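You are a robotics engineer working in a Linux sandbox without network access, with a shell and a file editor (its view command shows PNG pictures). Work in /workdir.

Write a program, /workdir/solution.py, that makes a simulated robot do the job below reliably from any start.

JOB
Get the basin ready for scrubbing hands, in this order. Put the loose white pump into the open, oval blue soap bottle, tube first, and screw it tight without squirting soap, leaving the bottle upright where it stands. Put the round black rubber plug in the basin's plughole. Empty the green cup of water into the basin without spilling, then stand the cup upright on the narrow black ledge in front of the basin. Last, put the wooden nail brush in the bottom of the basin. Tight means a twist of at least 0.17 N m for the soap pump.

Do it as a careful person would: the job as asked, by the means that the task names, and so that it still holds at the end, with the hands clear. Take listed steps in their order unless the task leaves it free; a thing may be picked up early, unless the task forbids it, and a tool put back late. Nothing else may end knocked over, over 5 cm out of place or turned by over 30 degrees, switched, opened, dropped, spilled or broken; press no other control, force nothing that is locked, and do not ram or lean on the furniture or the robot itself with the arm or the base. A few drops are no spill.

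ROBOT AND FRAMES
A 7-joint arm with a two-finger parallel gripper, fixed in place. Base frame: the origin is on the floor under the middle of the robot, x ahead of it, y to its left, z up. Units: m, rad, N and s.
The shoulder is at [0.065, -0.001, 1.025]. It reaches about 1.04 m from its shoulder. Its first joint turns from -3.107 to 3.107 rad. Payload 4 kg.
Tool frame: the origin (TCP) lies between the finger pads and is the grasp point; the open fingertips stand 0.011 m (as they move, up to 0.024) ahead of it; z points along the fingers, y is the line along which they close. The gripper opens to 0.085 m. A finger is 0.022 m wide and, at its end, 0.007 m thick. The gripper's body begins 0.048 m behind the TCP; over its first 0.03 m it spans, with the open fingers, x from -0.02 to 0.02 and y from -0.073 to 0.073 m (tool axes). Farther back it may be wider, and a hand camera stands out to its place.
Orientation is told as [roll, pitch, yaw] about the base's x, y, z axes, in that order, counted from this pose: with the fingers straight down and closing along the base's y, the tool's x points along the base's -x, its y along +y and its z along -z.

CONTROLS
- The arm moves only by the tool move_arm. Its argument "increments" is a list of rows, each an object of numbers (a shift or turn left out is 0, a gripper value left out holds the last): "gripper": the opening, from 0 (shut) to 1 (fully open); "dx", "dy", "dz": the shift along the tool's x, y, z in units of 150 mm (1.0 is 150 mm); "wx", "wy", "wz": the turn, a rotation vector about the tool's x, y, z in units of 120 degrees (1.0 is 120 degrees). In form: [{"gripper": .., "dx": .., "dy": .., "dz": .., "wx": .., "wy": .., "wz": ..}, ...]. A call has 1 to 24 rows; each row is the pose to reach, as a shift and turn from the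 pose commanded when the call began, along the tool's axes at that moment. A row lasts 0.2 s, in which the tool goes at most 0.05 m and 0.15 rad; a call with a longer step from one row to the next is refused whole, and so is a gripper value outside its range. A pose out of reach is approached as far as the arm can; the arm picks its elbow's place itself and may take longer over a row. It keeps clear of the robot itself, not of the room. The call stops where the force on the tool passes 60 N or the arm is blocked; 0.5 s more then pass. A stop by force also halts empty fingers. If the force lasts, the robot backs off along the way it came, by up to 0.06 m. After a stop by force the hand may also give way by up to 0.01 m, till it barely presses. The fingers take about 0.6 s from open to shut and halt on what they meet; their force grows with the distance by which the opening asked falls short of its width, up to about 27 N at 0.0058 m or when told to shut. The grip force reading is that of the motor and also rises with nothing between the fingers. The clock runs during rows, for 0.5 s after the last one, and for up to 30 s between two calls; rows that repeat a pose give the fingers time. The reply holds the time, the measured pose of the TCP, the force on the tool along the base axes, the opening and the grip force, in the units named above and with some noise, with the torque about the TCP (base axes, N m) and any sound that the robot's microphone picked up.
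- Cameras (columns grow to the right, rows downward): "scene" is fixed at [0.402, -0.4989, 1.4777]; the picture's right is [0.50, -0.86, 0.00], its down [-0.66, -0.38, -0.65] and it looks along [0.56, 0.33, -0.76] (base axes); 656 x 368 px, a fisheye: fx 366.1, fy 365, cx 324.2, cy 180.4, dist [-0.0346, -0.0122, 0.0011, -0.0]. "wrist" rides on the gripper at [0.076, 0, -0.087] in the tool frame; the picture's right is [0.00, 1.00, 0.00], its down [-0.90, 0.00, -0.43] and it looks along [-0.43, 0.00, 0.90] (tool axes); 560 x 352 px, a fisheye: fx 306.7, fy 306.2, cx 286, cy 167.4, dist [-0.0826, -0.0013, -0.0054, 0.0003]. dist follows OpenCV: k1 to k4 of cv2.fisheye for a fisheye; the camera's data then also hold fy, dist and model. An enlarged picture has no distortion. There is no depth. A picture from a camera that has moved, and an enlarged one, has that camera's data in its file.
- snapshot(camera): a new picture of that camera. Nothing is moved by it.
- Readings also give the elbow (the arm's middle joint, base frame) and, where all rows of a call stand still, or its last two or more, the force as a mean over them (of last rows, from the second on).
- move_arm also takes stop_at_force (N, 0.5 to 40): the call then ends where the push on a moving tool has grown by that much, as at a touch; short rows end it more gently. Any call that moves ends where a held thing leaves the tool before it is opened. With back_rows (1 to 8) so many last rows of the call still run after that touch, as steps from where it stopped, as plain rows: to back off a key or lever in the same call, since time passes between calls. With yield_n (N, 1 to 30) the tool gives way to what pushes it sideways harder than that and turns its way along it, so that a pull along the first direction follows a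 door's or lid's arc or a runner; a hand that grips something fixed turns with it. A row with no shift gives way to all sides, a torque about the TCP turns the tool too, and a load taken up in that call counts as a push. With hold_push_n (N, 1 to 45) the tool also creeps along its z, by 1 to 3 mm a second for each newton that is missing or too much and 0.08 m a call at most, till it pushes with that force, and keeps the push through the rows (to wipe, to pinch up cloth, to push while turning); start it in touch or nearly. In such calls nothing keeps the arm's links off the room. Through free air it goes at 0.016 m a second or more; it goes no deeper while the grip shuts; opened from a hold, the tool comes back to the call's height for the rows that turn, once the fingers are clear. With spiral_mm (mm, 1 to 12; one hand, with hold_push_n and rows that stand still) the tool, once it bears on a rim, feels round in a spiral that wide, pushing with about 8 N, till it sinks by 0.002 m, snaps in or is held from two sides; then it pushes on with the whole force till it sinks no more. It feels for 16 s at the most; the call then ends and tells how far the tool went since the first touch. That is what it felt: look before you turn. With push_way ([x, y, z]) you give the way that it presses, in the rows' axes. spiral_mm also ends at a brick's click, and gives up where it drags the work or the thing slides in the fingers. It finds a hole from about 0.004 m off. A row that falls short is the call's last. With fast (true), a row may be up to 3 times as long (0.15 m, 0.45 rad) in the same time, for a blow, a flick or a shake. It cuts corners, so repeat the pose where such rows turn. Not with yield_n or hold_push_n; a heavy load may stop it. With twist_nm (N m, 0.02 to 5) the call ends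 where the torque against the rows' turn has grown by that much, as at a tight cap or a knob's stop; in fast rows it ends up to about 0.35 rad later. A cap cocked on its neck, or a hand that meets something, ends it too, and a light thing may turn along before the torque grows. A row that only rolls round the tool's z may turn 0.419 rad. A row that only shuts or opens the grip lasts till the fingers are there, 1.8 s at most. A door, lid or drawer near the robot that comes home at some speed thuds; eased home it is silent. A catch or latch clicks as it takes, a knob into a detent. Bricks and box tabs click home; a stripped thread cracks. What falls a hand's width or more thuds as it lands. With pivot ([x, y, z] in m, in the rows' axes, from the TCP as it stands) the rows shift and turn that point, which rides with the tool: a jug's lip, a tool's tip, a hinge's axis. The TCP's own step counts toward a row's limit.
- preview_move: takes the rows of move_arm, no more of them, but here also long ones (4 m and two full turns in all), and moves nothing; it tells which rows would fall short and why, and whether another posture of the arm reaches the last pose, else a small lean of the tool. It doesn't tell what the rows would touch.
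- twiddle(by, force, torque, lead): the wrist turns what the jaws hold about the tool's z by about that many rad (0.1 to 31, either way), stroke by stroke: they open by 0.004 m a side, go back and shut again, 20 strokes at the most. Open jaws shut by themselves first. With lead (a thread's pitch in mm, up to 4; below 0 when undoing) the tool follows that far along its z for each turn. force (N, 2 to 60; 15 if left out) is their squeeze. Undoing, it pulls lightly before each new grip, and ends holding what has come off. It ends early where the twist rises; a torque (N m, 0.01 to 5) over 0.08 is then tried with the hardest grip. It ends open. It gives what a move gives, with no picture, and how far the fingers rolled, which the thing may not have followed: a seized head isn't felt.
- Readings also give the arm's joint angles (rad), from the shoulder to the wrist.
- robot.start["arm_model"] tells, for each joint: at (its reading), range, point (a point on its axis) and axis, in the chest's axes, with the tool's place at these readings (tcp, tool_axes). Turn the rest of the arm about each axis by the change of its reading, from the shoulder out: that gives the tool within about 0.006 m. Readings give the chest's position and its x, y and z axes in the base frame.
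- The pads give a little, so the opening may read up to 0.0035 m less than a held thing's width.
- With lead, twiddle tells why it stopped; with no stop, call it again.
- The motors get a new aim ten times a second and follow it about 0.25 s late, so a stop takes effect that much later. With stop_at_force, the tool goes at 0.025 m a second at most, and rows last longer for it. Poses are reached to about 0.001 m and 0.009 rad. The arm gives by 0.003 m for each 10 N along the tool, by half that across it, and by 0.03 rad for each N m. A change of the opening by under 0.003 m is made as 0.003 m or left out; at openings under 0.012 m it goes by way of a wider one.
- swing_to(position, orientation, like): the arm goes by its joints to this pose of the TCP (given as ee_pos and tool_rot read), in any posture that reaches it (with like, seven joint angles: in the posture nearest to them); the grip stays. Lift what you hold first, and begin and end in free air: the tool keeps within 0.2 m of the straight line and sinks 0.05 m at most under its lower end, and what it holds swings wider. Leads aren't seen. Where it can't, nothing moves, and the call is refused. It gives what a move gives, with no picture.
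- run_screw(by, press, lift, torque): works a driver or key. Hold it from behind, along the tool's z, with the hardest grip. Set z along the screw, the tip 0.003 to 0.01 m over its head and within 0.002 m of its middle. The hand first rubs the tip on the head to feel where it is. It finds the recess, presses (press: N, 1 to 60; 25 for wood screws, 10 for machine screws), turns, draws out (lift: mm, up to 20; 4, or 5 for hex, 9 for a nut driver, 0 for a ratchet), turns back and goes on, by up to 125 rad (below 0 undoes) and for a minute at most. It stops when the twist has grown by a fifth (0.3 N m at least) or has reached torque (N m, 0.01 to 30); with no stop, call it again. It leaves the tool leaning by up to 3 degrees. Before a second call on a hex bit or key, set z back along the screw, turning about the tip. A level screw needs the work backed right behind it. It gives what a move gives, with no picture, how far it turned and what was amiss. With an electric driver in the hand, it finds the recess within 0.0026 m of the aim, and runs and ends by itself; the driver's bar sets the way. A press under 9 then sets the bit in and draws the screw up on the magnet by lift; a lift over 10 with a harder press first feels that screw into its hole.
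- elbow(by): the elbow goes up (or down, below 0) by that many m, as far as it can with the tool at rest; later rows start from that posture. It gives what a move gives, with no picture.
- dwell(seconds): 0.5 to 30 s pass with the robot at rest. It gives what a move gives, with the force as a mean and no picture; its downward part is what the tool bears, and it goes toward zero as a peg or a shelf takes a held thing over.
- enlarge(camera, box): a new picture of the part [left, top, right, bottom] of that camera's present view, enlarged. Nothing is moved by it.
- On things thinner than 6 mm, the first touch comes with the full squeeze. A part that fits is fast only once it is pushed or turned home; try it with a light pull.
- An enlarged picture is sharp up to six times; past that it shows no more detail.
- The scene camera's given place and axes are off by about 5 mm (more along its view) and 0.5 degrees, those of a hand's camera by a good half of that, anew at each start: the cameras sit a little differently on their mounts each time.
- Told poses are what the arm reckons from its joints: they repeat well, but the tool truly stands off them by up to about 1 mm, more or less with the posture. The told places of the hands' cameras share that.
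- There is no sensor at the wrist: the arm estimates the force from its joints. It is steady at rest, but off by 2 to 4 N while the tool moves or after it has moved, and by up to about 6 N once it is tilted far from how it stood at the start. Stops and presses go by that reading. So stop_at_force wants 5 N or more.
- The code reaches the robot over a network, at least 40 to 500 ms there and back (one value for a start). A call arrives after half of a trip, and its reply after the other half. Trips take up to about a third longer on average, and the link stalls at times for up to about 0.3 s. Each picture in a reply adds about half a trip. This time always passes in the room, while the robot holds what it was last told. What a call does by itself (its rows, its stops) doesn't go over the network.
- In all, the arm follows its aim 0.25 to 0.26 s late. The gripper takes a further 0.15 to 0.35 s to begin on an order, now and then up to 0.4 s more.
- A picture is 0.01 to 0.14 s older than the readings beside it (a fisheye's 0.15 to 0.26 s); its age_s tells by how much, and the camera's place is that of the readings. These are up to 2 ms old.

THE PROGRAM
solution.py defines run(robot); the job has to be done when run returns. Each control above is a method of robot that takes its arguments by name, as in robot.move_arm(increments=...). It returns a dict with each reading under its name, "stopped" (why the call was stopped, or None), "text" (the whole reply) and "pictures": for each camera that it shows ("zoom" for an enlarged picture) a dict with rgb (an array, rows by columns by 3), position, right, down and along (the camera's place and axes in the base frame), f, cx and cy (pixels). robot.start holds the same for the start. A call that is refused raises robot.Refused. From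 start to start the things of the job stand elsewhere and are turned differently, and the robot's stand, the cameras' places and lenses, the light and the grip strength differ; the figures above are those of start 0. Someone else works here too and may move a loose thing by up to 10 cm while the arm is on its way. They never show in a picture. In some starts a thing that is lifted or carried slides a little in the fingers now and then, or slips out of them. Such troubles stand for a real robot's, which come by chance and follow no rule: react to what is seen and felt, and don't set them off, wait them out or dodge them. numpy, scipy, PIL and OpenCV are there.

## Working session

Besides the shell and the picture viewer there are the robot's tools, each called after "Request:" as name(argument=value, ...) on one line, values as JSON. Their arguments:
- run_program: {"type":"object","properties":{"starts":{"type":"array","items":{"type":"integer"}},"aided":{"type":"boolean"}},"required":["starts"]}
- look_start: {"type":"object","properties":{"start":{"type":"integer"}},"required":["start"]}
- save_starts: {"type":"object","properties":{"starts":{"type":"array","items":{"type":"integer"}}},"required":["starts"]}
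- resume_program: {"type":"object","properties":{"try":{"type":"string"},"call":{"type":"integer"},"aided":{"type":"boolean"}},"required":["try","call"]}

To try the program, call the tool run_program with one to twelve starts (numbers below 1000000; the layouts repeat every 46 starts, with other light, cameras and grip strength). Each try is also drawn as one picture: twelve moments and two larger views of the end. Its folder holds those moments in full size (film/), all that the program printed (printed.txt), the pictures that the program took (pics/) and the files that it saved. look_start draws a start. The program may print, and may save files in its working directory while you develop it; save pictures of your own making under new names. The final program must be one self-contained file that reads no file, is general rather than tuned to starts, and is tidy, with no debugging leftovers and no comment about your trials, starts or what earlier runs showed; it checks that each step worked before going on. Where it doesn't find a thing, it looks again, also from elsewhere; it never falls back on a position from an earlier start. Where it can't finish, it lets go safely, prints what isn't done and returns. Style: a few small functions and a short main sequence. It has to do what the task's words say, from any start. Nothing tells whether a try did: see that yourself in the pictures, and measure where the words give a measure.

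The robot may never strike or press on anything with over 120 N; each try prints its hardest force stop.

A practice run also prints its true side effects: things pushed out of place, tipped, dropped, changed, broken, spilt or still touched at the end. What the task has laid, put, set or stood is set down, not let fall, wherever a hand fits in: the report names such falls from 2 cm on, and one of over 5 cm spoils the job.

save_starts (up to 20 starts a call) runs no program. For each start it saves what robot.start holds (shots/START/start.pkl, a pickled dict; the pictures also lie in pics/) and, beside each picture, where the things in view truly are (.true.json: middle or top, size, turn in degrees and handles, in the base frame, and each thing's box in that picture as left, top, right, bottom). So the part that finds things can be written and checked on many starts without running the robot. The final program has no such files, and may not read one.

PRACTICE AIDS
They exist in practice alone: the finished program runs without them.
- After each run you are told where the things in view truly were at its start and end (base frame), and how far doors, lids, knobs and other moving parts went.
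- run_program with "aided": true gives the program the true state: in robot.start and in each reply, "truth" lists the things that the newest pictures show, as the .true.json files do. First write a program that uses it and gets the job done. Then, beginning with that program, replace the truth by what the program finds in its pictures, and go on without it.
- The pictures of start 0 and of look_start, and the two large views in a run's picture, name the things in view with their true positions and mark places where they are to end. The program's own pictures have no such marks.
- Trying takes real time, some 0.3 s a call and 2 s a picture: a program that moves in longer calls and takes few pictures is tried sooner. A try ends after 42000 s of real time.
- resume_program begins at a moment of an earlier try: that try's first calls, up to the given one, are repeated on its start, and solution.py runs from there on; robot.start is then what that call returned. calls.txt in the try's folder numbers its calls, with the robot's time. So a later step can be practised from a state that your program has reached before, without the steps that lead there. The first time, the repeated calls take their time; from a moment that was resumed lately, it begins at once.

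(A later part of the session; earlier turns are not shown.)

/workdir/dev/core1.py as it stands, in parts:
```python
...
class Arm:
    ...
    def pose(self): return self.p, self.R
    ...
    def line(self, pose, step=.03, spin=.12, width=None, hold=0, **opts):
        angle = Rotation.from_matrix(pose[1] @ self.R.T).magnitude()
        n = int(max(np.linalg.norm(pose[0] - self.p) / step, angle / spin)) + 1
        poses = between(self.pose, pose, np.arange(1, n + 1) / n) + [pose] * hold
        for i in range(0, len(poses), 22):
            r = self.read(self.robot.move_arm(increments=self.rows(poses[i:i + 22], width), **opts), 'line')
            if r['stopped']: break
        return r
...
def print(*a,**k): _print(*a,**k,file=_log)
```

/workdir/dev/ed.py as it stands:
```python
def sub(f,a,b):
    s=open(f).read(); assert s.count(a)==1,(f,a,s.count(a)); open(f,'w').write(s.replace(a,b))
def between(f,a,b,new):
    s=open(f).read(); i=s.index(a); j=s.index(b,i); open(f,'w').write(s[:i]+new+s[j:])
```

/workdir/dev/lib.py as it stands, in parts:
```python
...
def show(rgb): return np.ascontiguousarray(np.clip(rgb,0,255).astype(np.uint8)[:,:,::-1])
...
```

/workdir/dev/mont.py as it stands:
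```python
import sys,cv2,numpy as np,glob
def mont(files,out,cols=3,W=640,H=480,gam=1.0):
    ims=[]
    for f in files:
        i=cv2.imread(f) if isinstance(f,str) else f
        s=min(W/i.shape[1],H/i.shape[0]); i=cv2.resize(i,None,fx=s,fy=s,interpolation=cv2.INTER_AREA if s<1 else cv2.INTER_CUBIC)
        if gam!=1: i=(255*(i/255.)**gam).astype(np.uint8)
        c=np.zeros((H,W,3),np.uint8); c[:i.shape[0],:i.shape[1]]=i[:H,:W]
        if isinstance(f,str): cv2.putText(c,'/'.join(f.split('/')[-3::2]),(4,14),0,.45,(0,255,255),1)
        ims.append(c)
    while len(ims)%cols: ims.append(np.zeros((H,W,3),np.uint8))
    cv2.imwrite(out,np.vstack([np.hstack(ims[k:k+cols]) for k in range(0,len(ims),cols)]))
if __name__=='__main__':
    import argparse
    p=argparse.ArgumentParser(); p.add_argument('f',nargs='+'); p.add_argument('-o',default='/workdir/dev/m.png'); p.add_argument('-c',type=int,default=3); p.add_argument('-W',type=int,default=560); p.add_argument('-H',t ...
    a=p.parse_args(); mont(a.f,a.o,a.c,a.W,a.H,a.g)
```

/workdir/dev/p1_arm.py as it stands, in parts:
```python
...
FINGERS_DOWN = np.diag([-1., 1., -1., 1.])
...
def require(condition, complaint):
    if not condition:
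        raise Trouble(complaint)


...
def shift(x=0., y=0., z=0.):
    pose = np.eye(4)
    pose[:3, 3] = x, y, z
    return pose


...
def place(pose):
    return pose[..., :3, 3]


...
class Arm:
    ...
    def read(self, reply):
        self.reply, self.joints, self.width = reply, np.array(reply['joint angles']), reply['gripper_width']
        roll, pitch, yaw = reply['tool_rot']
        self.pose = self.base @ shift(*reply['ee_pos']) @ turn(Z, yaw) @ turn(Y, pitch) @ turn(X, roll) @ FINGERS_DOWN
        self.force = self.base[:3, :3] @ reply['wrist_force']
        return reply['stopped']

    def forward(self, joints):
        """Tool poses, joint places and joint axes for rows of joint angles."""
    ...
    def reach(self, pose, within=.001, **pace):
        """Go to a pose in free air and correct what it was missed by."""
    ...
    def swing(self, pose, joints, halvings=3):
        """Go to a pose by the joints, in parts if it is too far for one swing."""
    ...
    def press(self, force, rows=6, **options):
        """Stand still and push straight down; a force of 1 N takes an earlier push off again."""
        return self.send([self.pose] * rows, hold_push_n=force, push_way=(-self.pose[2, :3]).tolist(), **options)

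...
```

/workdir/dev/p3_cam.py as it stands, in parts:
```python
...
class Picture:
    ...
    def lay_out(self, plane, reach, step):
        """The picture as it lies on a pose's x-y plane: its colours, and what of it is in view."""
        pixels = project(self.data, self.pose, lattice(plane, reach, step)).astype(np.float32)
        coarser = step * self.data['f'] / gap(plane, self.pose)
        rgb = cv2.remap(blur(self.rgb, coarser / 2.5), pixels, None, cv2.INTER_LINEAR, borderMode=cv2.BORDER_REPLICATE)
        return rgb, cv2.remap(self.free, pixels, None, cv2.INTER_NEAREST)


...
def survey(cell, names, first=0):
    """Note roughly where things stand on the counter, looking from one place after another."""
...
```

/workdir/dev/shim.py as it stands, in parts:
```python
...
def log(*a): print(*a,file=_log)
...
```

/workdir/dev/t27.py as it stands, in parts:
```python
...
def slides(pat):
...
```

```bash
cd /workdir/dev && cat p4_task.py shim.py x2.py b.sh l.sh ed.py
```

```text
# ---------------------------------------------------------------- taking and putting

def approach(grasp, back=.06, up=.06):
    """The way in to a grasp: from above and behind it."""
    before = grasp @ shift(z=-back)
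    return [shift(z=up) @ before, shift(z=up / 2) @ before, before, grasp @ shift(z=-back / 2), grasp]


def plan_grasp(cell, name, grasps, costs, opening, uses):
    """The best grasp (given in the thing's frame) with which the thing can also be used."""
    paths = np.array([approach(cell.things[name] @ grasp) for grasp in grasps])
    marks = cell.rate(paths, width=opening, ignore=[name])
    best, best_mark = None, -np.inf
    for i in np.argsort(costs - marks)[:24]:
        if marks[i] > .05 and marks[i] - costs[i] > best_mark:
            hold = np.linalg.inv(grasps[i])
            mark = min(marks[i], *(cell.rate(use(hold), width=opening, ignore=[name, 'neck']).max() + .1 for use in uses))
            if mark > .05 and mark - costs[i] > best_mark:
                best, best_mark = i, mark - costs[i]
    require(best is not None, f'there is no way to take the {name}')
    return grasps[best]


def still_there(cell, name):
    mark, pose = find(snap(cell.arm), name, cell.things[name], .02, sweep=18, finest=.001)
    return mark > .6 * SURE[name] and gap(pose, cell.things[name]) < .008


def take(cell, name, grasps, costs, opening, widths, uses):
    """Grip a thing, watching on the way in that it stays where it is; gives its pose in the tool's frame."""
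    arm = cell.arm
    for watchful in (True, True, True, False):
        locate(cell, name)
        path = approach(cell.things[name] @ plan_grasp(cell, name, grasps, costs, opening, uses))
        cell.travel(path[0])
        arm.grip(opening)
        arrived = all((not watchful or still_there(cell, name)) and not arm.move(pose, step=.025, stop_at_force=12)
                      for pose in path[2:])
        if arrived and widths[0] < arm.grip(0) < widths[1]:
            hold = np.linalg.inv(arm.pose) @ cell.things.pop(name)
            cell.load, cell.source = load_balls(name, hold), arm.pose
            return hold
        arm.grip(opening)
        arm.move(*path[np.argmin(gap(np.array(path), arm.pose))::-1], step=.025)
    raise Trouble(f'the {name} cannot be gripped')


def bring(cell, paths, ignore=()):
    """Carry what is held to the beginning of the best of some paths; gives that path."""
    path = cell.choose(paths, costs=cell.effort(paths[:, 0]) / 30, load=cell.load[:0], ignore=ignore)
    cell.travel(path[0])
    return path


def set_down(arm, force=9):
    """Lower what is held till it is borne, and take the push off again."""
    for _ in range(3):
        require(not arm.press(force, rows=9), 'what was held has got away')
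        if arm.force[2] > force / 2:
            break
    arm.press(1, rows=4)


def let_go(cell, opening, back=.06, up=.06):
    cell.arm.grip(opening)
    cell.load = cell.load[:0]
    cell.arm.move(*approach(cell.arm.pose, back, up)[::-1], step=.025)


def free_hand(cell):
    """Put back what is still held, and get clear."""
    arm = cell.arm
    arm.press(1, rows=3)
    if len(cell.load) and arm.grip(0) > .002:
        arm.move(shift(z=np.clip(1.06 - arm.pose[2, 3], .01, .13)) @ arm.pose, step=.02)
        cell.travel(at_least(cell.source, z=cell.source[2, 3] + .15))
        arm.move(shift(z=.015) @ cell.source, step=.025, stop_at_force=10)
        set_down(arm)
    let_go(cell, min(OPEN, max(arm.width + .025, .045)), back=.03, up=np.clip(1 - arm.pose[2, 3], 0, .1))


# ---------------------------------------------------------------- the pump

NECK, PRESS, STROKE = .122, 34, 130 * DEG
COLLAR = shift(-.0345, 0, .0145)
PUMP_PARTS = [  # view, place beyond the collar's middle, height over the axis, half size in mm, reach of search in mm
    (0, -.04, .005, (8, 11), (7, 1)), (0, -.022, .005, (8, 8), (7, 1)), (0, -.01, .011, (5, 11), (7, 1)),
    (0, .01, .011, (5, 11), (7, 1)), (1, .108, 0, (10, 10), (20, 4))]


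def locate_bottle(cell, top):
    """Note where the bottle is by its top: its open neck or the pump's spout."""
    picture = locate(cell, 'bottle', top)
    cell.things[top] = cell.things['bottle']
    cell.things['bottle'] = find(picture, 'bottle', cell.things[top], 0)[1]


def pump_paths(cell, hold):
    """Ways down into the bottle's neck, each ending with the collar on the rim."""
    neck = shift(*place(cell.things['neck']) + Z * (NECK + .009))
    ends = [neck @ turn(Z, heading) @ turn(Y, 90 * DEG) @ np.linalg.inv(hold @ COLLAR) for heading in headings(10)]
    return np.array([[shift(z=z) @ end for z in (.125, .06, 0)] for end in ends])


def view_pump(arm, collar):
    """Pictures of the held pump's top and of its tube's tip, each with the collar's pose if nothing has slid."""
    collar = arm.pose @ collar
    return [zoom(arm, place(collar @ shift(along)), .05) for along in (-.015, .108)]


def slide(before, now, collar):
    """How the pump has slid between the pads, from how its parts have moved along it between two views.

    The collar's pose is that in the first view, with y along the line on which the fingers close.
    """
    step, terms, moves = .0003, [(0, .1, 0)], [0]
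    (foot, _, distance), = carry(np.linalg.inv(collar), place(before[0].pose)[None])
    for view, along, height, size, reach in PUMP_PARTS:
        old, new, plane = before[view], now[view], collar @ shift(along)
        patch, _ = old.lay_out(plane, np.array(size) // .3, step)
        field, _ = new.lay_out(new.pose @ np.linalg.inv(old.pose) @ plane, np.add(size, reach) // .3, step)
        marks = cv2.matchTemplate(np.dstack(edges(field)), np.dstack(edges(patch)), cv2.TM_CCORR_NORMED).max(0)
        moves.append((marks.argmax() - len(marks) // 2) * step)
        slant = (along + moves[-1] - foot) / distance
        terms.append((1, slant, slant * along - height * np.sign(distance)))
        log('  P %.1f %.2f' % (moves[-1] * 1000, marks.max()))
    forward, sideways, tilt = np.linalg.lstsq(terms, moves, rcond=None)[0]
    return shift(forward, 0, sideways) @ turn(Y, -tilt)


def take_pump(cell):
    options = list(product((40, 30, 50, 20, 10), (0, 12, -12)))
    grasps = np.array([COLLAR @ pointing(0, tilt * DEG, lean * DEG) @ shift(z=-.0145 - abs(lean) / 2500)
                       for tilt, lean in options])
    costs = np.abs(np.subtract(options, (40, 0))) @ [1 / 60, 1 / 20]
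    return take(cell, 'pump', grasps, costs, .048, (.024, .032), [lambda hold: pump_paths(cell, hold)])


def feel_for_neck(arm, seat):
    """Dab the collar on the rim, a little farther out each time, till it sinks over the neck."""
    for count in np.arange(50) % 25:
        above = shift(*carry(turn(Z, 2.4 * count), X[None] * .0009 * count ** .5)[0] + Z * .004) @ seat
        arm.send([at_least(arm.pose, z=above[2, 3]), above])
        require(arm.move(shift(z=-.022) @ above, step=.002, stop_at_force=8), 'the collar does not meet the neck')
        if seat[2, 3] - arm.pose[2, 3] > .0065:
            return
    raise Trouble('the collar does not go over the neck')


def insert_pump(cell):
    arm = cell.arm
    locate_bottle(cell, 'neck')
    hold = take_pump(cell)
    zz(cell, 'pump', hold)
    axis = hold[:3, 0]
    normal = np.cross(axis, Y) / np.linalg.norm(np.cross(axis, Y))
    collar = frame(axis, np.cross(normal, axis), normal, place(hold @ COLLAR))
    before, lying = view_pump(arm, collar), arm.pose @ collar
    tube = find(before[1], 'tube', lying @ shift(.098), (.001, .007), sweep=12)[1]
    bend = np.linalg.inv(lying)[1] @ tube[:, 3]
    arm.reach(shift(z=.03) @ arm.pose, within=.005, step=.01)
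    arm.reach(shift(z=.2) @ arm.pose, within=.005)
    top, _, seat = bring(cell, pump_paths(cell, hold), ignore=['neck'])
    zz(cell, 'pump', hold)
    now = view_pump(arm, collar)
    slid = slide(before, now, lying)
    zz_slide(before, now, lying)
    log('  S bend %.1f' % (bend * 1000), place(slid) * 1000, 'tilt %.1f' % (slid[2, 0] / DEG))
    undo = collar @ np.linalg.inv(collar @ slid)
    arm.reach(top @ collar @ shift(y=-bend) @ np.linalg.inv(collar) @ undo)
    zz(cell, 'pump', np.linalg.inv(undo) @ hold)
    seat = seat @ undo
    require(not arm.move(shift(z=.04) @ seat, shift(z=.008) @ seat, step=.015, stop_at_force=10),
            'the tube does not go in')
    zz(cell, 'pump', np.linalg.inv(undo) @ hold)
    feel_for_neck(arm, seat)
    cell.things['spout'] = cell.things.pop('neck')
    let_go(cell, .05)


def twist_head(cell, angle, force):
    """Turn the pump clockwise by its head, with the fingertips pressing on its collar; gives how the bottle turned."""
    arm, before = cell.arm, yaw_of(cell.things['bottle'])
    grasps = [cell.things['spout'] @ shift(z=.157) @ pointing(side, 0) for side in (0, np.pi)]
    paths = np.array([[grasp @ turn(Z, part) for part in np.linspace(0, angle, 5)] for grasp in grasps])
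    path = cell.choose(paths, costs=cell.effort(paths[:, 0]) / 10, width=.045, ignore=['spout'])
    cell.travel(shift(z=.05) @ path[0])
    arm.grip(.045)
    require(not arm.move(shift(z=.004) @ path[0], step=.02, stop_at_force=12), "the fingers miss the pump's head")
    arm.reach(path[0], within=.0006)
    width = arm.grip(0)
    require(.017 < width < .025, "the pump's head is not between the fingers")
    if force:
        arm.grip(width + .0035)
        arm.press(8)
        arm.grip(0)
        arm.press(force)
    arm.move(arm.pose @ turn(Z, angle), spin=.14, **({'hold_push_n': force} if force else {}))
    if force:
        arm.press(1)
    let_go(cell, .045, up=0)
    locate_bottle(cell, 'spout')
    return angle / 2 + wrap(before - yaw_of(cell.things['bottle']) - angle / 2, np.pi)


def tighten_pump(cell):
    """Turn the pump till the pressed-down bottle slips round with it, which takes about twice the twist asked."""
    locate_bottle(cell, 'spout')
    slips = []
    while not slips or slips[-1] < 45 * DEG:
        require(len(slips) < 10, 'the pump does not come tight')
        slips.append(twist_head(cell, STROKE, PRESS))
    while abs(sum(slips)) > 12 * DEG:
        require(len(slips) < 14, 'the bottle does not turn back')
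        slips.append(twist_head(cell, max(-sum(slips), -STROKE), 0))


# ---------------------------------------------------------------- the plug

def plug_paths(cell, hold):
    ends = [cell.things['plughole'] @ turn(Z, heading) @ np.linalg.inv(hold) for heading in headings(15)]
    return np.array([[shift(z=.15) @ end @ shift(z=-.02), shift(z=.08) @ end, shift(z=.014) @ end] for end in ends])


def put_plug(cell):
    arm = cell.arm
    options = [(heading, tilt) for heading in headings(15) for tilt in np.array([0, 12, 24, 36, 48]) * DEG]
    grasps = np.array([turn(Z, heading) @ shift(.006 * np.sin(tilt), 0, .0135 + .011 * np.sin(tilt))
                       @ pointing(0, tilt) @ shift(z=-.024) for heading, tilt in options])
    costs = np.array([tilt + .4 * abs(np.sin(heading)) for heading, tilt in options])
    hold = take(cell, 'plug', grasps, costs, .04, (.003, .026), [lambda hold: plug_paths(cell, hold)])
    zz(cell, 'plug', hold)
    arm.reach(approach(arm.pose)[2], within=.005)
    arm.reach(shift(z=.14) @ arm.pose, within=.005)
    path = bring(cell, plug_paths(cell, hold))
    arm.move(path[1], step=.025)
    arm.reach(path[2], step=.025)
    zz(cell, 'plug', hold)
    set_down(arm, 15)
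    let_go(cell, .04, back=0, up=.1)
    cell.things['plug'] = cell.things['plughole']
    locate(cell, 'plug')
    require(gap(cell.things['plug'], cell.things['plughole']) < .003, 'the plug does not sit in the plughole')


# ---------------------------------------------------------------- the cup

CUP_RADIUS, CUP_HEIGHT, CARRY = .037, .1, .16


def pour_paths(cell, hold, start):
    """Ways from a pose to the basin, with the cup upright, and on to tip it about its lip."""
    facing, shares = np.arctan2(-hold[2, 1], -hold[2, 0]) + np.pi, np.linspace(0, 1, 9)
    lips = np.linalg.inv([hold @ turn(Z, facing + way * DEG) @ shift(CUP_RADIUS, 0, CUP_HEIGHT) for way in range(-90, 91, 30)])
    tips = np.array([[shift(*spot) @ turn(Z, heading + share * veer * DEG) @ turn(Y, share * 112 * DEG) for share in shares]
                     for spot in ((.03, -.03, .92), (.05, -.055, .95)) for heading in headings(30) for veer in (-50, 0, 50)])
    tippings = (tips[:, None] @ lips[:, None]).reshape(-1, len(shares), 4, 4)
    tippings = tippings[np.argsort(tippings[:, 0, 2, 3] - cell.rate(tippings[:, ::2], width=.07, load=cell.load[:0]))[:40]]
    return np.array([[*resample([start, at_least(tipping[0], z=start[2, 3])], count=8), *tipping] for tipping in tippings])


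def ledge_paths(hold):
    spots = [shift(x, -.245, TOP) @ turn(Z, heading) for x in (.11, .14, .17, .2) for heading in headings(15)]
    return np.array([[shift(z=CARRY) @ end, shift(z=.08) @ end, *approach(end)] for end in spots @ np.linalg.inv(hold)])


def empty_cup(cell):
    arm = cell.arm
    options = [(heading, tilt) for heading in headings(15) for tilt in np.array([45, 55, 65, 75]) * DEG]
    grasps = np.array([shift(z=.072) @ pointing(heading, tilt) @ shift(z=-.008) for heading, tilt in options])
    costs = np.array([abs(tilt - 55 * DEG) / 2 for _, tilt in options])
    lifted = lambda hold: shift(z=CARRY) @ cell.things['cup'] @ np.linalg.inv(hold)
    hold = take(cell, 'cup', grasps, costs, OPEN, (.055, .076), [lambda hold: pour_paths(cell, hold, lifted(hold)), ledge_paths])
    zz(cell, 'cup', hold)
    arm.reach(shift(z=CARRY) @ arm.pose, within=.005, step=.02)
    zz(cell, 'cup', hold)
    paths = pour_paths(cell, hold, arm.pose)
    path = cell.choose(paths, costs=paths[:, 8, 2, 3] * 2, load=cell.load[:0])
    require(not arm.move(*path[:9], step=.02, spin=.07), 'the cup does not get to the basin')
    zz(cell, 'cup', hold)
    stopped = arm.move(*path[9:11], spin=.08) or arm.move(*path[11:], spin=.03)
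    arm.robot.dwell(seconds=2)
    zz(cell, 'cup', hold)
    arm.move(*path[np.argmin(gap(path, arm.pose)):6:-1])
    require(not stopped, 'the cup cannot be tipped')
    path = bring(cell, ledge_paths(hold))
    arm.reach(shift(z=.016) @ path[-1], step=.025)
    zz(cell, 'cup', hold)
    set_down(arm)
    cell.things['cup'] = shift(*(arm.pose @ hold)[:2, 3], TOP)
    let_go(cell, OPEN)
    picture = locate(cell, 'cup')
    x, y, _ = place(cell.things['cup'])
    require(abs(x) < .23 and abs(y + .243) < .03, 'the cup does not stand on the ledge')
    bottom, _ = picture.lay_out(cell.things['cup'] @ shift(z=.01), (10, 10), .0015)
    colour = np.median(bottom, axis=(0, 1))
    require(colour[1] > .4 * colour.sum(), 'there is still water in the cup')


# ---------------------------------------------------------------- the brush

def brush_paths(hold):
    spots = [shift(.07 * np.cos(round_), .06 * np.sin(round_) - .006, BASIN_FLOOR + .005) @ turn(Z, round_ + side) @ turn(X, lean)
             for round_ in np.array([20, 0, -25, -50, 160, 180, 205, 230]) * DEG
             for side in (90 * DEG, -90 * DEG) for lean in (0, .2, -.2)]
    return np.array([[shift(z=.15) @ end, shift(z=.08) @ end, shift(z=.018) @ end] for end in spots @ np.linalg.inv(hold)])


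def put_brush(cell):
    arm = cell.arm
    options = list(product((0, 180), (0, 15, -15), (0, 15, -15, 30, -30, 45, 60), (0, 12, -12, 24, -24, 34, -34), (0, .02, -.02)))
    grasps = np.array([shift(along, 0, .021 + abs(lean) / 5000) @ pointing((side + skew) * DEG, tilt * DEG, lean * DEG) @ shift(z=-.013)
                       for side, skew, tilt, lean, along in options])
    costs = np.abs(options) @ [0, .01, .003, .01, 3]
    hold = take(cell, 'brush', grasps, costs, .052, (.03, .047), [brush_paths])
    zz(cell, 'brush', hold)
    require(not arm.move(shift(z=.005) @ arm.pose, *approach(arm.pose, up=.14)[2::-1]), 'the brush is not lifted')
    path = bring(cell, brush_paths(hold))
    arm.reach(path[-1], step=.025)
    zz(cell, 'brush', hold)
    set_down(arm)
    cell.things['brush'] = shift(*(arm.pose @ hold)[:2, 3], BASIN_FLOOR + .005)
    let_go(cell, .052, back=0, up=.15)
    locate(cell, 'brush')
    require((np.abs(cell.things['brush'][:2, 3]) < (.11, .08)).all(), 'the brush does not lie in the bottom of the basin')


# ---------------------------------------------------------------- the job

STEPS = [  # what to do, what to look over first, what it achieves
    (get_bearings, [], 'find the basin'),
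    (insert_pump, ['bottle', 'pump', 'plug', 'cup', 'brush'], 'put the pump into the bottle'),
    (tighten_pump, [], 'screw the pump tight'),
    (put_plug, ['plug', 'cup', 'brush'], 'plug the basin'),
    (empty_cup, ['cup', 'brush'], 'empty the cup and stand it on the ledge'),
    (put_brush, ['brush'], 'put the brush in the basin')]


def attempt(cell, step, loose):
    """Carry out a step, beginning afresh after a mishap; tells whether it got done."""
    for _ in range(4):
        try:
            if loose:
                survey(cell, loose)
            step(cell)
            return True
        except (Trouble, cell.arm.robot.Refused) as trouble:
            print(f'{step.__name__}: {trouble}')
            with suppress(Trouble, cell.arm.robot.Refused):
                free_hand(cell)
    return False


def run(robot):
    cell = Cell(robot)
    for done, (step, loose, _) in enumerate(STEPS):
        if not attempt(cell, step, loose):
            print('Not done:', '; '.join(aim for *_, aim in STEPS[done:]))
            return
    with suppress(Trouble, robot.Refused):
        survey(cell, [])


# ---- dev shim
import traceback,sys,pickle,time
np.set_printoptions(precision=4,suppress=True,linewidth=250)
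_log=open('log.txt','w',buffering=1)
def log(*a): print(*a,file=_log)
TRUE={}; CELL=[]; KEEP=[]; FINDS=[]
NAMES={'blue soap bottle':'bottle','soap pump':'pump','rubber basin plug':'plug','plastic cup':'cup','nail brush':'brush','plughole':'plughole','white basin':'basin','soap pump head':'head'}
def note(r):
    tr=r.get('truth') or []
    if isinstance(tr,dict): tr=tr.get('things',[])
    for t in tr:
        if t['name'] in NAMES: TRUE[NAMES[t['name']]]=dict(t,t=r.get('t'))
    return r
def stack(skip=()):
    f=sys._getframe(2); names=[]
    while f and f.f_code.co_name not in('run','attempt') and len(names)<6: names.append(f.f_code.co_name); f=f.f_back
    return '<'.join(n for n in names if n not in('send','move','<genexpr>','<listcomp>'))[:26]
_read=Arm.read
SKIP=('t','ee_pos','tool_rot','wrist_force','moment','gripper_width','gripper_force','joint angles','elbow','chest position','chest axes',"joints allow a turn about the tool's z of",'mean force','truth','stops so far')
def read(self,r):
    out=_read(self,r)
    extra=[l[:130] for l in r.get('text','').split('\n') if l.split(':')[0] not in SKIP and l]
    log('m',stack(),r['t'],place(self.pose),'q',self.joints.round(1),'F',self.force.round(0),'w',self.width,r['gripper_force'],extra or '')
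    return out
Arm.read=read
def true_pose(cell,name):
    t=TRUE[{'spout':'pump','neck':'bottle','ring':'plug','washstand':'basin'}.get(name,name)]; P=cell.arm.base@shift(*t.get('centre',t.get('top')))@turn(Z,t.get('yaw',0)*DEG)
    if name=='spout': P=P@turn(Z,-90*DEG)
    if name=='pump':
        h=place(cell.arm.base@shift(*TRUE['head']['centre']))-place(P); a=yaw_of(P)+np.pi/2
        if np.cos(a)*h[0]+np.sin(a)*h[1]>0: a+=np.pi
        P=shift(*place(P))@turn(Z,a)@shift(-.0125)
    return P,t
_find=find
def find(picture,name,guess,reach,*a,**k):
    t0=time.time(); m,P=_find(picture,name,guess,reach,*a,**k); e=''
    try:
        T,t=true_pose(CELL[0],name); sym=SHAPES[name][0]*DEG
        e='err %s %.0f  z %.3f tilt %s @%s'%(((place(P)-place(T))[:2]*1000).round(1),wrap(yaw_of(P)-yaw_of(T),sym)/DEG if sym else 0,T[2,3],t.get('tilt'),t['t'])
    except KeyError: T=None
    if 'calibrate' not in stack() or 'look_at' in stack():
        if not FINDS or FINDS[-1]['id']!=id(picture) or not np.allclose(FINDS[-1]['pose'],picture.pose):
            FINDS.append(dict(id=id(picture),data=dict(picture.data,rgb=cv2.imencode('.jpg',picture.data['rgb'],[1,97,cv2.IMWRITE_JPEG_SAMPLING_FACTOR,cv2.IMWRITE_JPEG_SAMPLING_FACTOR_444])[1]),pose=picture.pose,free=cv2.imencode('.png',picture.free.astype(np.uint8))[1],finds=[],where=stack()))
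        FINDS[-1]['finds'].append(dict(name=name,guess=guess,reach=reach,mark=m,found=P,true=T))
    if 'calibrate' not in stack() or 'look_at' in stack(): log('  f',stack(),name,'%.2f'%m,place(P)[:2],'%.0f'%(yaw_of(P)/DEG),'off %.1f'%(gap(P,guess)*1000),e,'%.1fs'%(time.time()-t0))
    return m,P
def zz(cell,name,hold):
    arm=cell.arm; P=arm.pose@hold; note(arm.robot.snapshot(camera='wrist')); rec=dict(name=name,hold=hold,tool=arm.pose,width=arm.width,base=arm.base,mount=arm.mount,true=dict(TRUE),things=dict(cell.things))
    rec['wrist']=LAST['pictures']['wrist']
    KEEP.append(rec); t=TRUE.get(name)
    if t:
        c=P@{'pump':shift(.0125,0,.0145),'plug':shift(z=.019),'cup':shift(z=.05),'brush':shift(z=.017)}[name]
        d=(place(arm.base@shift(*t['centre']))-place(c))*1000; ax=c[:3,0] if name=='pump' else c[:3,2]
        log('  H',name,'in tool',(d@arm.pose[:3,:3]).round(1),'world',d.round(1),'tilt',t.get('tilt'),'expected %.0f'%np.degrees(np.arccos(min(1,abs(ax[2])))),'@',t['t'],LAST.get('t'))
def zz_slide(before,now,lying):
    KEEP.append(dict(name='slide',pics=[dict(data=p.data,pose=p.pose) for p in before+now],lying=lying,true=dict(TRUE)))
LAST={}
class Spy:
    def __init__(s,r): s.r=r; s.start=r.start; s.Refused=r.Refused
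    def __getattr__(s,k):
        def call(**kw):
            r=getattr(s.r,k)(**kw)
            if k in('snapshot','enlarge'): note(r); LAST.clear(); LAST.update(r)
            return r
        return call
_init=Cell.__init__
def init(self,robot): _init(self,robot); CELL[:]=[self]
Cell.__init__=init
_require=require
def require(c,why):
    if not c: log('!!',why,stack())
    _require(c,why)
_attempt=attempt
def attempt(cell,step,loose):
    log('=====',step.__name__,place(cell.arm.mount)*1000); return _attempt(cell,step,loose)
_run=run
def run(robot):
    note(robot.start)
    try: _run(Spy(robot))
    except Exception as e: log('FAILED',traceback.format_exc()); print('FAILED',repr(e))
    pickle.dump(KEEP,open('keep.pkl','wb')); pickle.dump(FINDS,open('finds.pkl','wb'))
STEPS=STEPS[:2]
#!/bin/bash
cd /workdir/dev; cat p1_arm.py p2_plan.py p3_cam.py p4_task.py shim.py "$@" > ../solution.py; python3 -m pyflakes ../solution.py 2>/dev/null | head
#!/bin/bash
# usage: l.sh width grep-pattern [dirs]
cd /workdir; w=${1:-200}; p=${2:-.}; shift; shift; ds="$@"; [ -z "$ds" ] && { n=$(ls -d runs/* | tail -1 | cut -c6-8); ds=$(ls -d runs/${n}_*); }
for d in $ds; do echo "## $d"; grep -E "$p" $d/log.txt | sed 's/array(//g; s/; the commanded pose now.*//; s/\[ */[/g; s/  */ /g; s/\([[ -]\)0\./\1./g; s/ @None//; s/ tilt None//; s/ [.0-9]*s$//' | cut -c1-$w; done; date
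def sub(f,a,b):
    s=open(f).read(); assert s.count(a)==1,(f,a,s.count(a)); open(f,'w').write(s.replace(a,b))
def between(f,a,b,new):
    s=open(f).read(); i=s.index(a); j=s.index(b,i); open(f,'w').write(s[:i]+new+s[j:])
```

```bash
cd /workdir && ls runs | tail -12; cat runs/032_start212/printed.txt | head -20; grep -n -i "refus" runs/032_start212/calls.txt | head -20; tail -40 runs/032_start212/calls.txt | cut -c1-250
```

```text
030_start205
031_start203
032_start201
032_start203
032_start205
032_start206
032_start207
032_start208
032_start209
032_start210
032_start211
032_start212
insert_pump: the arm finds no way to its place
insert_pump: the arm finds no way to its place
insert_pump: the arm finds no way to its place
insert_pump: the arm finds no way to its place
Not done: put the pump into the bottle
135 285.2 s move_arm
136 291.9 s swing_to
137 293.6 s move_arm
138 293.9 s snapshot
139 302.1 s swing_to
140 303.9 s move_arm
141 304.2 s enlarge
142 305.6 s move_arm
143 306.6 s move_arm
144 307.0 s enlarge
145 309.2 s move_arm
146 310.2 s move_arm
147 310.6 s enlarge
148 312.6 s move_arm
149 314.3 s move_arm
150 314.6 s snapshot
151 318.1 s move_arm
152 318.5 s snapshot
153 320.8 s move_arm
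154 321.1 s snapshot
155 323.5 s move_arm
156 325.4 s move_arm
157 325.8 s snapshot
158 326.2 s enlarge
159 326.7 s enlarge
160 328.6 s move_arm
161 330.7 s move_arm
162 331.9 s move_arm
163 335.7 s swing_to
164 338.2 s swing_to
165 340.2 s move_arm
166 341.2 s move_arm
167 342.9 s move_arm
168 347.6 s swing_to
169 348.8 s move_arm
170 355.0 s move_arm
171 357.6 s move_arm
172 359.3 s move_arm
173 360.7 s move_arm
174 362.7 s move_arm
```

```bash
cd /workdir/dev && ./l.sh 220 '.' runs/032_start212 | sed -n '20,75p'; cat lib.py
```

```text
 f look_at<calibrate<get_bear plughole .79 [.0024 -.0058] 0 off .3 err [2.6 -.2] 0 z .772
m swing<travel<go_over<get_b 54.6 [-.0001 -.1242 1.1127] q [1.2 .1 .1 1.7 .3 .7 -.5] F [-1. -1. -1.] w .0853 .0 
m grip<go_over<get_bearings 55.7 [-.0001 -.1239 1.1125] q [1.2 .1 .1 1.7 .3 .7 -.5] F [-1. -1. -1.] w .0853 .0 
 f get_bearings basin .76 [-.0039 . ] 0 off 3.9 err [-.2 -.8] -0 z .808 tilt 0
m set_frame<get_bearings 55.7 [.0039 -.1239 1.1125] q [1.2 .1 .1 1.7 .3 .7 -.5] F [-1. -1. -1.] w .0853 .0 
===== insert_pump [.8075 -2.4125 1.3282]
m reach<travel<go_over<surve 58.8 [.1695 -.2732 1.0825] q [.9 -.1 .3 1.9 -. 1.1 .2] F [-1. -. .] w .0853 .1 
m grip<go_over<survey 60.6 [.169 -.2727 1.0827] q [.9 -.1 .3 1.9 -. 1.1 .2] F [-2. -. .] w .0 34.9 
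 f survey bottle .65 [.0013 -.2522] 0 off 159.6 err [-12.4 -3.4] 6 z .805 tilt 0
 f survey pump .74 [.0669 -.2312] 162 off 114.5 err [-1. .6] 1 z .758 tilt 90
 f survey plug 1.21 [.1896 -.2665] 0 off 58.8 err [-.8 .7] 0 z .763 tilt 0
 f survey cup .77 [.3782 -.1774] 0 off 263.9 err [-.4 2.1] 0 z .794 tilt 0
 f survey brush .84 [-.1167 -.2398] -30 off 275.7 err [-2.4 -.2] -2 z .761 tilt 0
m swing<travel<go_over<look_ 69.3 [.028 -.2674 .9647] q [.7 .1 . 2.1 -.6 .8 1.6] F [. -1. -.] w .0 35.5 
m grip<go_over<look_at<locat 71.1 [.0283 -.2677 .965 ] q [.7 .1 . 2.1 -.6 .8 1.6] F [. . 1.] w .0848 .1 
 f look_at<locate<locate_bott neck 1.13 [.0139 -.2487] 0 off 13.2 err [.3 .2] 0 z .805 tilt 0
m reach<travel<go_over<look_ 72.7 [.041 -.2646 .9637] q [.7 .1 . 2.1 -.6 .8 1.6] F [-1. -. -1.] w .0848 .2 
m grip<go_over<look_at<locat 73.7 [.0409 -.2646 .965 ] q [.7 .1 . 2.1 -.6 .8 1.6] F [-1. -. -.] w .0848 .1 
 f look_at<locate<locate_bott neck .98 [.0142 -.2484] 0 off .3 err [.5 .4] 0 z .805 tilt 0
 f locate_bottle<insert_pump bottle .69 [.0142 -.2484] -8 off .0 err [.5 .4] -2 z .805 tilt 0
m reach<travel<go_over<look_ 76.3 [.1213 -.2446 .8608] q [. .6 -.3 2. -.7 .8 2.4] F [-. -. 1.] w .0848 .0 
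m grip<go_over<look_at<locat 77.3 [.1212 -.2448 .8611] q [. .6 -.3 2.1 -.7 .8 2.4] F [. -1. .] w .0848 .1 
 f look_at<locate<take<take_p pump .78 [.0677 -.2301] 161 off 1.3 err [-.3 1.6] 0 z .758 tilt 90
m reach<travel<take<take_pum 79.8 [.1355 -.2533 .8831] q [.1 .4 -.2 2.1 -.6 .8 2.2] F [-1. . -1.] w .0848 .0 
m grip<take<take_pump<insert 81.2 [.1353 -.253 .8831] q [.1 .4 -.2 2.1 -.6 .8 2.2] F [-1. . -1.] w .0481 .1 
 f still_there<take<take_pump pump .83 [.0674 -.2309] 161 off .8 err [-.5 .8] 0 z .758 tilt 90
m take<take_pump<insert_pump 85.1 [.135 -.2542 .8229] q [.1 .6 -.3 2.1 -.7 .6 2.3] F [. . -.] w .0481 .1 
 f still_there<take<take_pump pump .80 [.0674 -.2309] 161 off .8 err [-.5 .8] 0 z .758 tilt 90
m take<take_pump<insert_pump 87.8 [.1216 -.2477 .7975] q [.1 .7 -.3 2.1 -.7 .5 2.3] F [1. -. -.] w .0481 .1 
 f still_there<take<take_pump pump .80 [.0684 -.2304] 161 off .8 err [.5 1.3] 0 z .758 tilt 90
m take<take_pump<insert_pump 90.5 [.107 -.2438 .7708] q [.1 .8 -.4 2.2 -.8 .4 2.4] F [1. -. -.] w .0481 .0 
m grip<take<take_pump<insert 92.4 [.1068 -.2431 .771 ] q [.1 .8 -.4 2.2 -.8 .4 2.4] F [1. . -1.] w .0276 43.8 
 H pump in tool [-.5 -. .3] world [.3 -.1 -.5] tilt 90 expected 90 @ None None
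 f insert_pump tube .66 [.0092 -.2062] 155 off 3.9
m reach<insert_pump 95.5 [.107 -.2432 .8011] q [.1 .7 -.3 2.1 -.7 .5 2.3] F [-. -. -.] w .0276 44.2 
m reach<insert_pump 97.7 [.1071 -.2437 1.001 ] q [.2 .2 -.2 1.9 -.5 1.1 1.9] F [1. -. -1.] w .0276 43.5 
m reach<travel<bring<insert_ 98.9 [.1076 -.2439 1.0404] q [.2 .2 -.2 1.8 -.5 1.2 1.8] F [1. -1. -1.] w .0276 44.2 
m swing<swing<travel<bring<i 102.6 [.1086 -.3568 .9619] q [1. .2 -.2 2. .3 1.3 1.3] F [-1. -1. -.] w .0276 43.6 
m swing<swing<swing<travel<b 105.1 [.1041 -.3133 .988 ] q [1.3 .2 -.1 2.1 .7 1.3 1. ] F [-2. -2. -1.] w .0276 43.7 
!! the arm finds no way to its place swing<swing<swing<swing<tr
m press<free_hand 107.2 [.1043 -.3136 .9867] q [1.3 .2 -.1 2.1 .7 1.3 1. ] F [-2. -2. -1.] w .0276 43.9 
m grip<free_hand 108.2 [.1043 -.3135 .9868] q [1.3 .2 -.1 2.1 .7 1.3 1. ] F [-2. -2. -.] w .0276 44.2 
m free_hand 109.8 [.1047 -.3131 1.0602] q [1.3 .1 -.2 1.9 .7 1.5 1.2] F [-1. -2. -1.] w .0276 44.0 
m swing<travel<free_hand 114.5 [.1068 -.2433 .9697] q [.4 .3 . 2. -.6 1.1 2. ] F [-. -1. -1.] w .0276 44.0 
m reach<travel<free_hand 115.8 [.1072 -.2428 .9215] q [.4 .3 . 2. -.7 .9 2.1] F [1. 1. -.] w .0276 44.0 
m free_hand 122.0 [.1062 -.2436 .7853] q [.3 .7 -.1 2.2 -.9 .5 2.5] F [. -. -.] w .0276 43.7 
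m press<set_down<free_hand 124.6 [.1067 -.2436 .7709] q [.3 .7 -.2 2.2 -1. .5 2.6] F [-. -1. 9.] w .0276 43.9 
m press<set_down<free_hand 126.2 [.1065 -.2437 .772 ] q [.3 .7 -.2 2.2 -1. .5 2.6] F [-1. -. 1.] w .0276 44.4 
m grip<let_go<free_hand 127.6 [.1065 -.2437 .7721] q [.3 .7 -.2 2.2 -1. .5 2.6] F [-1. -. 1.] w .0528 .1 
m let_go<free_hand 129.7 [.1209 -.249 .8979] q [.3 .4 -.1 2.1 -.7 .9 2.2] F [1. -. -1.] w .0528 .1 
m swing<travel<go_over<surve 136.4 [.1696 -.2714 1.0832] q [.6 -.1 -. 1.8 -.1 1.1 .2] F [-1. -. -1.] w .0528 .1 
m grip<go_over<survey 138.0 [.1698 -.2718 1.083 ] q [.6 -.1 -. 1.9 -.1 1.1 .2] F [-1. . -1.] w .0 32.0 
 f survey bottle .66 [.0013 -.2505] 0 off 160.2 err [-12.4 -1.6] 6 z .805 tilt 0
 f survey pump .76 [.0659 -.2291] 162 off 116.7 err [-1.4 1.7] 0 z .758 tilt 90
 f survey plug 1.20 [.1896 -.2655] 0 off 59.6 err [-.8 1.7] 0 z .763 tilt 0
 f survey cup .77 [.3782 -.1774] 0 off 263.9 err [-.4 2.1] 0 z .794 tilt 0
import json,glob,re,pickle,sys,cv2,numpy as np,types
src=''.join(open(f'/workdir/dev/{p}.py').read() for p in('p1_arm','p2_plan','p3_cam','p4_task'))
exec(compile(src,'sol','exec'))
from mont import mont
np.set_printoptions(precision=4,suppress=True,linewidth=200)
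def loadpic(f):
    d=json.load(open(f[:-4]+'.json')); d['rgb']=cv2.imread(f)[:,:,::-1].copy(); return d
def mkpic(d,base,mount,width=.085):
    cam=base@frame(d['right'],d['down'],d['along'],d['position'])
    arm=types.SimpleNamespace(base=base,mount=mount,width=width,pose=cam@np.linalg.inv(CAMERA))
    return Picture(arm,d)
def show(rgb): return np.ascontiguousarray(np.clip(rgb,0,255).astype(np.uint8)[:,:,::-1])
def finds(pat):
    for f in sorted(glob.glob(f'/workdir/runs/{pat}/finds.pkl')):
        for r in pickle.load(open(f,'rb')):
            r['run']=f.split('/')[-2]; yield r
def pic(r):
    p=Picture.__new__(Picture); p.data=dict(r['data'],rgb=cv2.imdecode(r['data']['rgb'],1)); p.rgb=p.data['rgb'].astype(np.float32); p.pose=r['pose']; p.free=cv2.imdecode(r['free'],0).astype(np.float32); return p
```

```bash
cd /workdir/dev && python3 - <<'E'
from ed import *
sub('shim.py',"            r=getattr(s.r,k)(**kw)\n","""            try: r=getattr(s.r,k)(**kw)
            except s.Refused as e:
                log('!! refused',k,str(e)[:400],{a:np.round(b,3) for a,b in kw.items() if a!='increments'}); raise
""")
E
cat > x3.py <<'E'
STEPS=STEPS[:2]
def attempt(cell,step,loose):
    if loose: survey(cell,loose)
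    step(cell); return True
E
./b.sh x3.py
```

```text
(no output)
```

Request:
run_program(starts=[212], aided=true)

```text
start 212: the program ran to its end; ended at 102 s after 51 calls; force stops 0; side effects: soap bottle/cap is still touched; picture: runs/033_start212/film.png
truly, at the start (base frame, m): blue soap bottle middle [0.254, 0.335, 0.805], turned -51.0 degrees; rubber basin plug middle [0.366, 0.197, 0.763], turned -16.0 degrees; plughole top [0.419, 0.514, 0.772], turned -45.0 degrees; plastic cup middle [0.561, 0.126, 0.794], turned 15.0 degrees; white basin middle [0.421, 0.521, 0.808], turned -45.0 degrees; basin ledge top [0.249, 0.348, 0.744], turned -45.0 degrees; nail brush middle [0.17, 0.432, 0.761], turned 107.0 degrees; basin top [0.421, 0.521, 0.78], turned -45.0 degrees; soap pump head middle [0.328, 0.243, 0.755], slid to -0.0 (shut 0.0, open 0.011); soap pump middle [0.299, 0.32, 0.758], turned 26.0 degrees; tap knob middle [0.497, 0.591, 1.034], turned to 0.0 degrees (shut 0.0, open 90.0)
truly, at the end (base frame, m): blue soap bottle middle [0.254, 0.335, 0.805], turned -51.0 degrees; rubber basin plug middle [0.366, 0.197, 0.763], turned -16.0 degrees; plughole top [0.419, 0.514, 0.772], turned -45.0 degrees; plastic cup middle [0.561, 0.126, 0.794], turned 15.0 degrees; white basin middle [0.421, 0.521, 0.808], turned -45.0 degrees; basin ledge top [0.249, 0.348, 0.744], turned -45.0 degrees; nail brush middle [0.17, 0.432, 0.761], turned 107.0 degrees; basin top [0.421, 0.521, 0.78], turned -45.0 degrees; soap pump middle [0.259, 0.227, 0.933], turned -7.0 degrees; soap pump head middle [0.288, 0.221, 1.01], slid to -0.0 (shut 0.0, open 0.011); tap knob middle [0.497, 0.591, 1.034], turned to 0.0 degrees (shut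 0.0, open 90.0)
truly, parts that move: soap pump head slides from 0 (shut) to 11 (open) mm: -0 at the start, -0 to -0 on the way, -0 at the end; tap knob turns from 0 (shut) to 90 (open) degrees: 0 at the start, 0 to 0 on the way, 0 at the end
FAILED Trouble('the arm finds no way to its place')
```

```bash
cd /workdir/dev && grep '!!' ../runs/033_start212/log.txt | cut -c1-600; ./l.sh 220 'swing|reach' | tail -5
```

```text
!! refused swing_to it found no way there; nothing moved {'position': array([0.242, 0.333, 1.04 ]), 'orientation': array([ 0.005, -1.047,  0.085]), 'like': array([1.843, 0.28 , 0.   , 2.128, 1.083, 1.301, 0.749])}
!! refused swing_to it found no way there; nothing moved {'position': array([0.242, 0.333, 1.04 ]), 'orientation': array([ 0.005, -1.047,  0.085]), 'like': array([1.843, 0.28 , 0.   , 2.128, 1.083, 1.301, 0.749])}
!! refused swing_to it found no way there; nothing moved {'position': array([0.242, 0.333, 1.04 ]), 'orientation': array([ 0.005, -1.047,  0.085]), 'like': array([1.843, 0.28 , 0.   , 2.128, 1.083, 1.301, 0.749])}
!! refused swing_to it found no way there; nothing moved {'position': array([0.264, 0.28 , 1.011]), 'orientation': array([-0.129, -0.877, -0.046]), 'like': array([ 1.607,  0.268, -0.063,  2.091,  0.889,  1.293,  0.874])}
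!! the arm finds no way to its place swing<swing<swing<swing<tr
 self.swing(pose, joints, halvings - 1)
 File "solution.py", line 194, in swing
 self.swing(self.forward(halfway[None])[0][0], halfway, halvings - 1)
 File "solution.py", line 192, in swing
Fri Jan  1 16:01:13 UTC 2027
```

```bash
cd /workdir/dev && python3 - <<'E'
from ed import *
between('p1_arm.py','    def swing(self','    def press(self','''    def swing(self, pose, joints, halvings=3):
        """Go to a pose by the joints; a swing that is refused is split, and a short one made in a straight line."""
        goal = np.linalg.inv(self.base) @ pose
        angles = Rotation.from_matrix((goal @ FINGERS_DOWN)[:3, :3]).as_euler('xyz').tolist()
        try:
            reply = self.robot.swing_to(position=place(goal).tolist(), orientation=angles, like=joints.tolist())
            require(not self.read(reply), 'the arm was stopped on its way')
        except self.robot.Refused:
            if halvings:
                halfway = (self.joints + joints) / 2
                self.swing(self.forward(halfway[None])[0][0], halfway, halvings - 1)
                self.swing(pose, joints, halvings - 1)
            else:
                self.reach(pose, within=.005)

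''')
E
cat t27.py; ./l.sh 200 '^  (P|S|H)|!!' runs/032_start20[135] 
```

```text
from lib import *
def slides(pat):
    for f in sorted(glob.glob(f'/workdir/runs/{pat}/keep.pkl')):
        K=pickle.load(open(f,'rb'))
        for i,k in enumerate(K):
            if k['name']=='slide':
                ps=[]
                for q in k['pics']:
                    p=Picture.__new__(Picture); p.data=q['data']; p.rgb=p.data['rgb'].astype(np.float32); p.pose=q['pose']; p.free=np.ones(p.rgb.shape[:2],np.float32); ps.append(p)
                yield f.split('/')[-2],ps,k['lying'],k['true']['pump']['tilt']
if __name__=='__main__':
  outs=[]
  for run,ps,lying,t in slides('032*'):
    if run[-3:] in('201','205') : outs+=[show(255*(p.rgb/255)**.6) for p in ps]; print(run,t,[p.rgb.shape for p in ps])
  mont(outs,'m.png',4,330,330)
## runs/032_start201
 H pump in tool [-.2 . .5] world [-. . -.5] tilt 90 expected 90 @ None None
 H pump in tool [2.3 .3 -12.8] world [11.4 -4.4 4.6] tilt 11 expected 0 @ None None
 P -3.6 .38
 P -4.5 .38
 P -7.2 .23
 P -2.4 .42
 P -14.1 .25
 S bend 1.7 [-5.7401 . 4.4038] tilt 4.6
 H pump in tool [11.4 .9 -17.7] world [19.5 -7.9 .8] tilt 15 expected 0 @ None None
 H pump in tool [11.2 -.2 -17.3] world [19.4 -6.7 .6] tilt 15 expected 0 @ None None
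!! the collar does not meet the neck feel_for_neck<insert_pump
 H pump in tool [1.5 .8 1.5] world [-1.6 1.5 -.5] tilt 90 expected 90 @ None None
 H pump in tool [.7 .5 1.8] world [-1.2 -. -1.5] tilt 0 expected 0 @ None None
 P .0 .48
 P .0 .51
 P .0 .29
 P .0 .50
 P -.3 .29
 S bend 2.6 [-.0341 . .1305] tilt .1
 H pump in tool [1.6 .4 1.1] world [-.3 -.4 -1.9] tilt 1 expected 0 @ None None
 H pump in tool [.9 .6 .9] world [-.5 -.5 -1.3] tilt 0 expected 0 @ None None
## runs/032_start203
 H pump in tool [-1.6 -1. -.7] world [1.2 -1.5 -.5] tilt 90 expected 90 @ None None
 H pump in tool [-.3 -.1 -.8] world [-.3 -.3 .7] tilt 0 expected 0 @ None None
 P .0 .47
 P .0 .50
 P .0 .38
 P .3 .42
 P .0 .38
 S bend 3.4 [.0714 . -.4387] tilt .3
 H pump in tool [-1.1 -.5 -.2] world [.8 -.1 1. ] tilt 0 expected 0 @ None None
 H pump in tool [-1. -.7 -.3] world [.8 -.2 1. ] tilt 1 expected 0 @ None None
## runs/032_start205
 H pump in tool [.8 -.3 1.3] world [-1.5 .2 -.5] tilt 90 expected 90 @ None None
 H pump in tool [.6 1.2 -4.7] world [-3.8 -1.7 2.5] tilt 4 expected 0 @ None None
 P -2.4 .35
 P -2.7 .52
 P -3.3 .30
 P -3.3 .51
 P 7.5 .35
 S bend 3.4 [-2.4625 . -1.2147] tilt -4.9
 H pump in tool [-.7 1.2 .8] world [.1 1.6 . ] tilt 0 expected 1 @ None None
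 H pump in tool [-1.1 1. 1.2] world [.6 1.8 .2] tilt 1 expected 0 @ None None
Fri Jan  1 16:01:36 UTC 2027
```

```bash
cd /workdir/dev && cat > t28.py <<'E'
from t27 import *
rows=[]
for run,ps,lying,t in slides('032*'):
    old,new=ps[1],ps[3]; plane=lying@shift(.108)
    a,_=old.lay_out(plane,(170,45),.0003); b,_=new.lay_out(new.pose@np.linalg.inv(old.pose)@plane,(170,45),.0003)
    plane=lying@shift(-.012)
    c,_=ps[0].lay_out(plane,(150,45),.0003); d,_=ps[2].lay_out(ps[2].pose@np.linalg.inv(ps[0].pose)@plane,(150,45),.0003)
    im=show(255*(np.hstack([c,a,d,b])/255)**.6); cv2.putText(im,f'{run[-3:]} {t}',(2,12),0,.45,(0,0,255)); rows.append(im)
cv2.imwrite('m.png',np.vstack(rows)); print(len(rows))
E
python3 t28.py
```

```text
10
```

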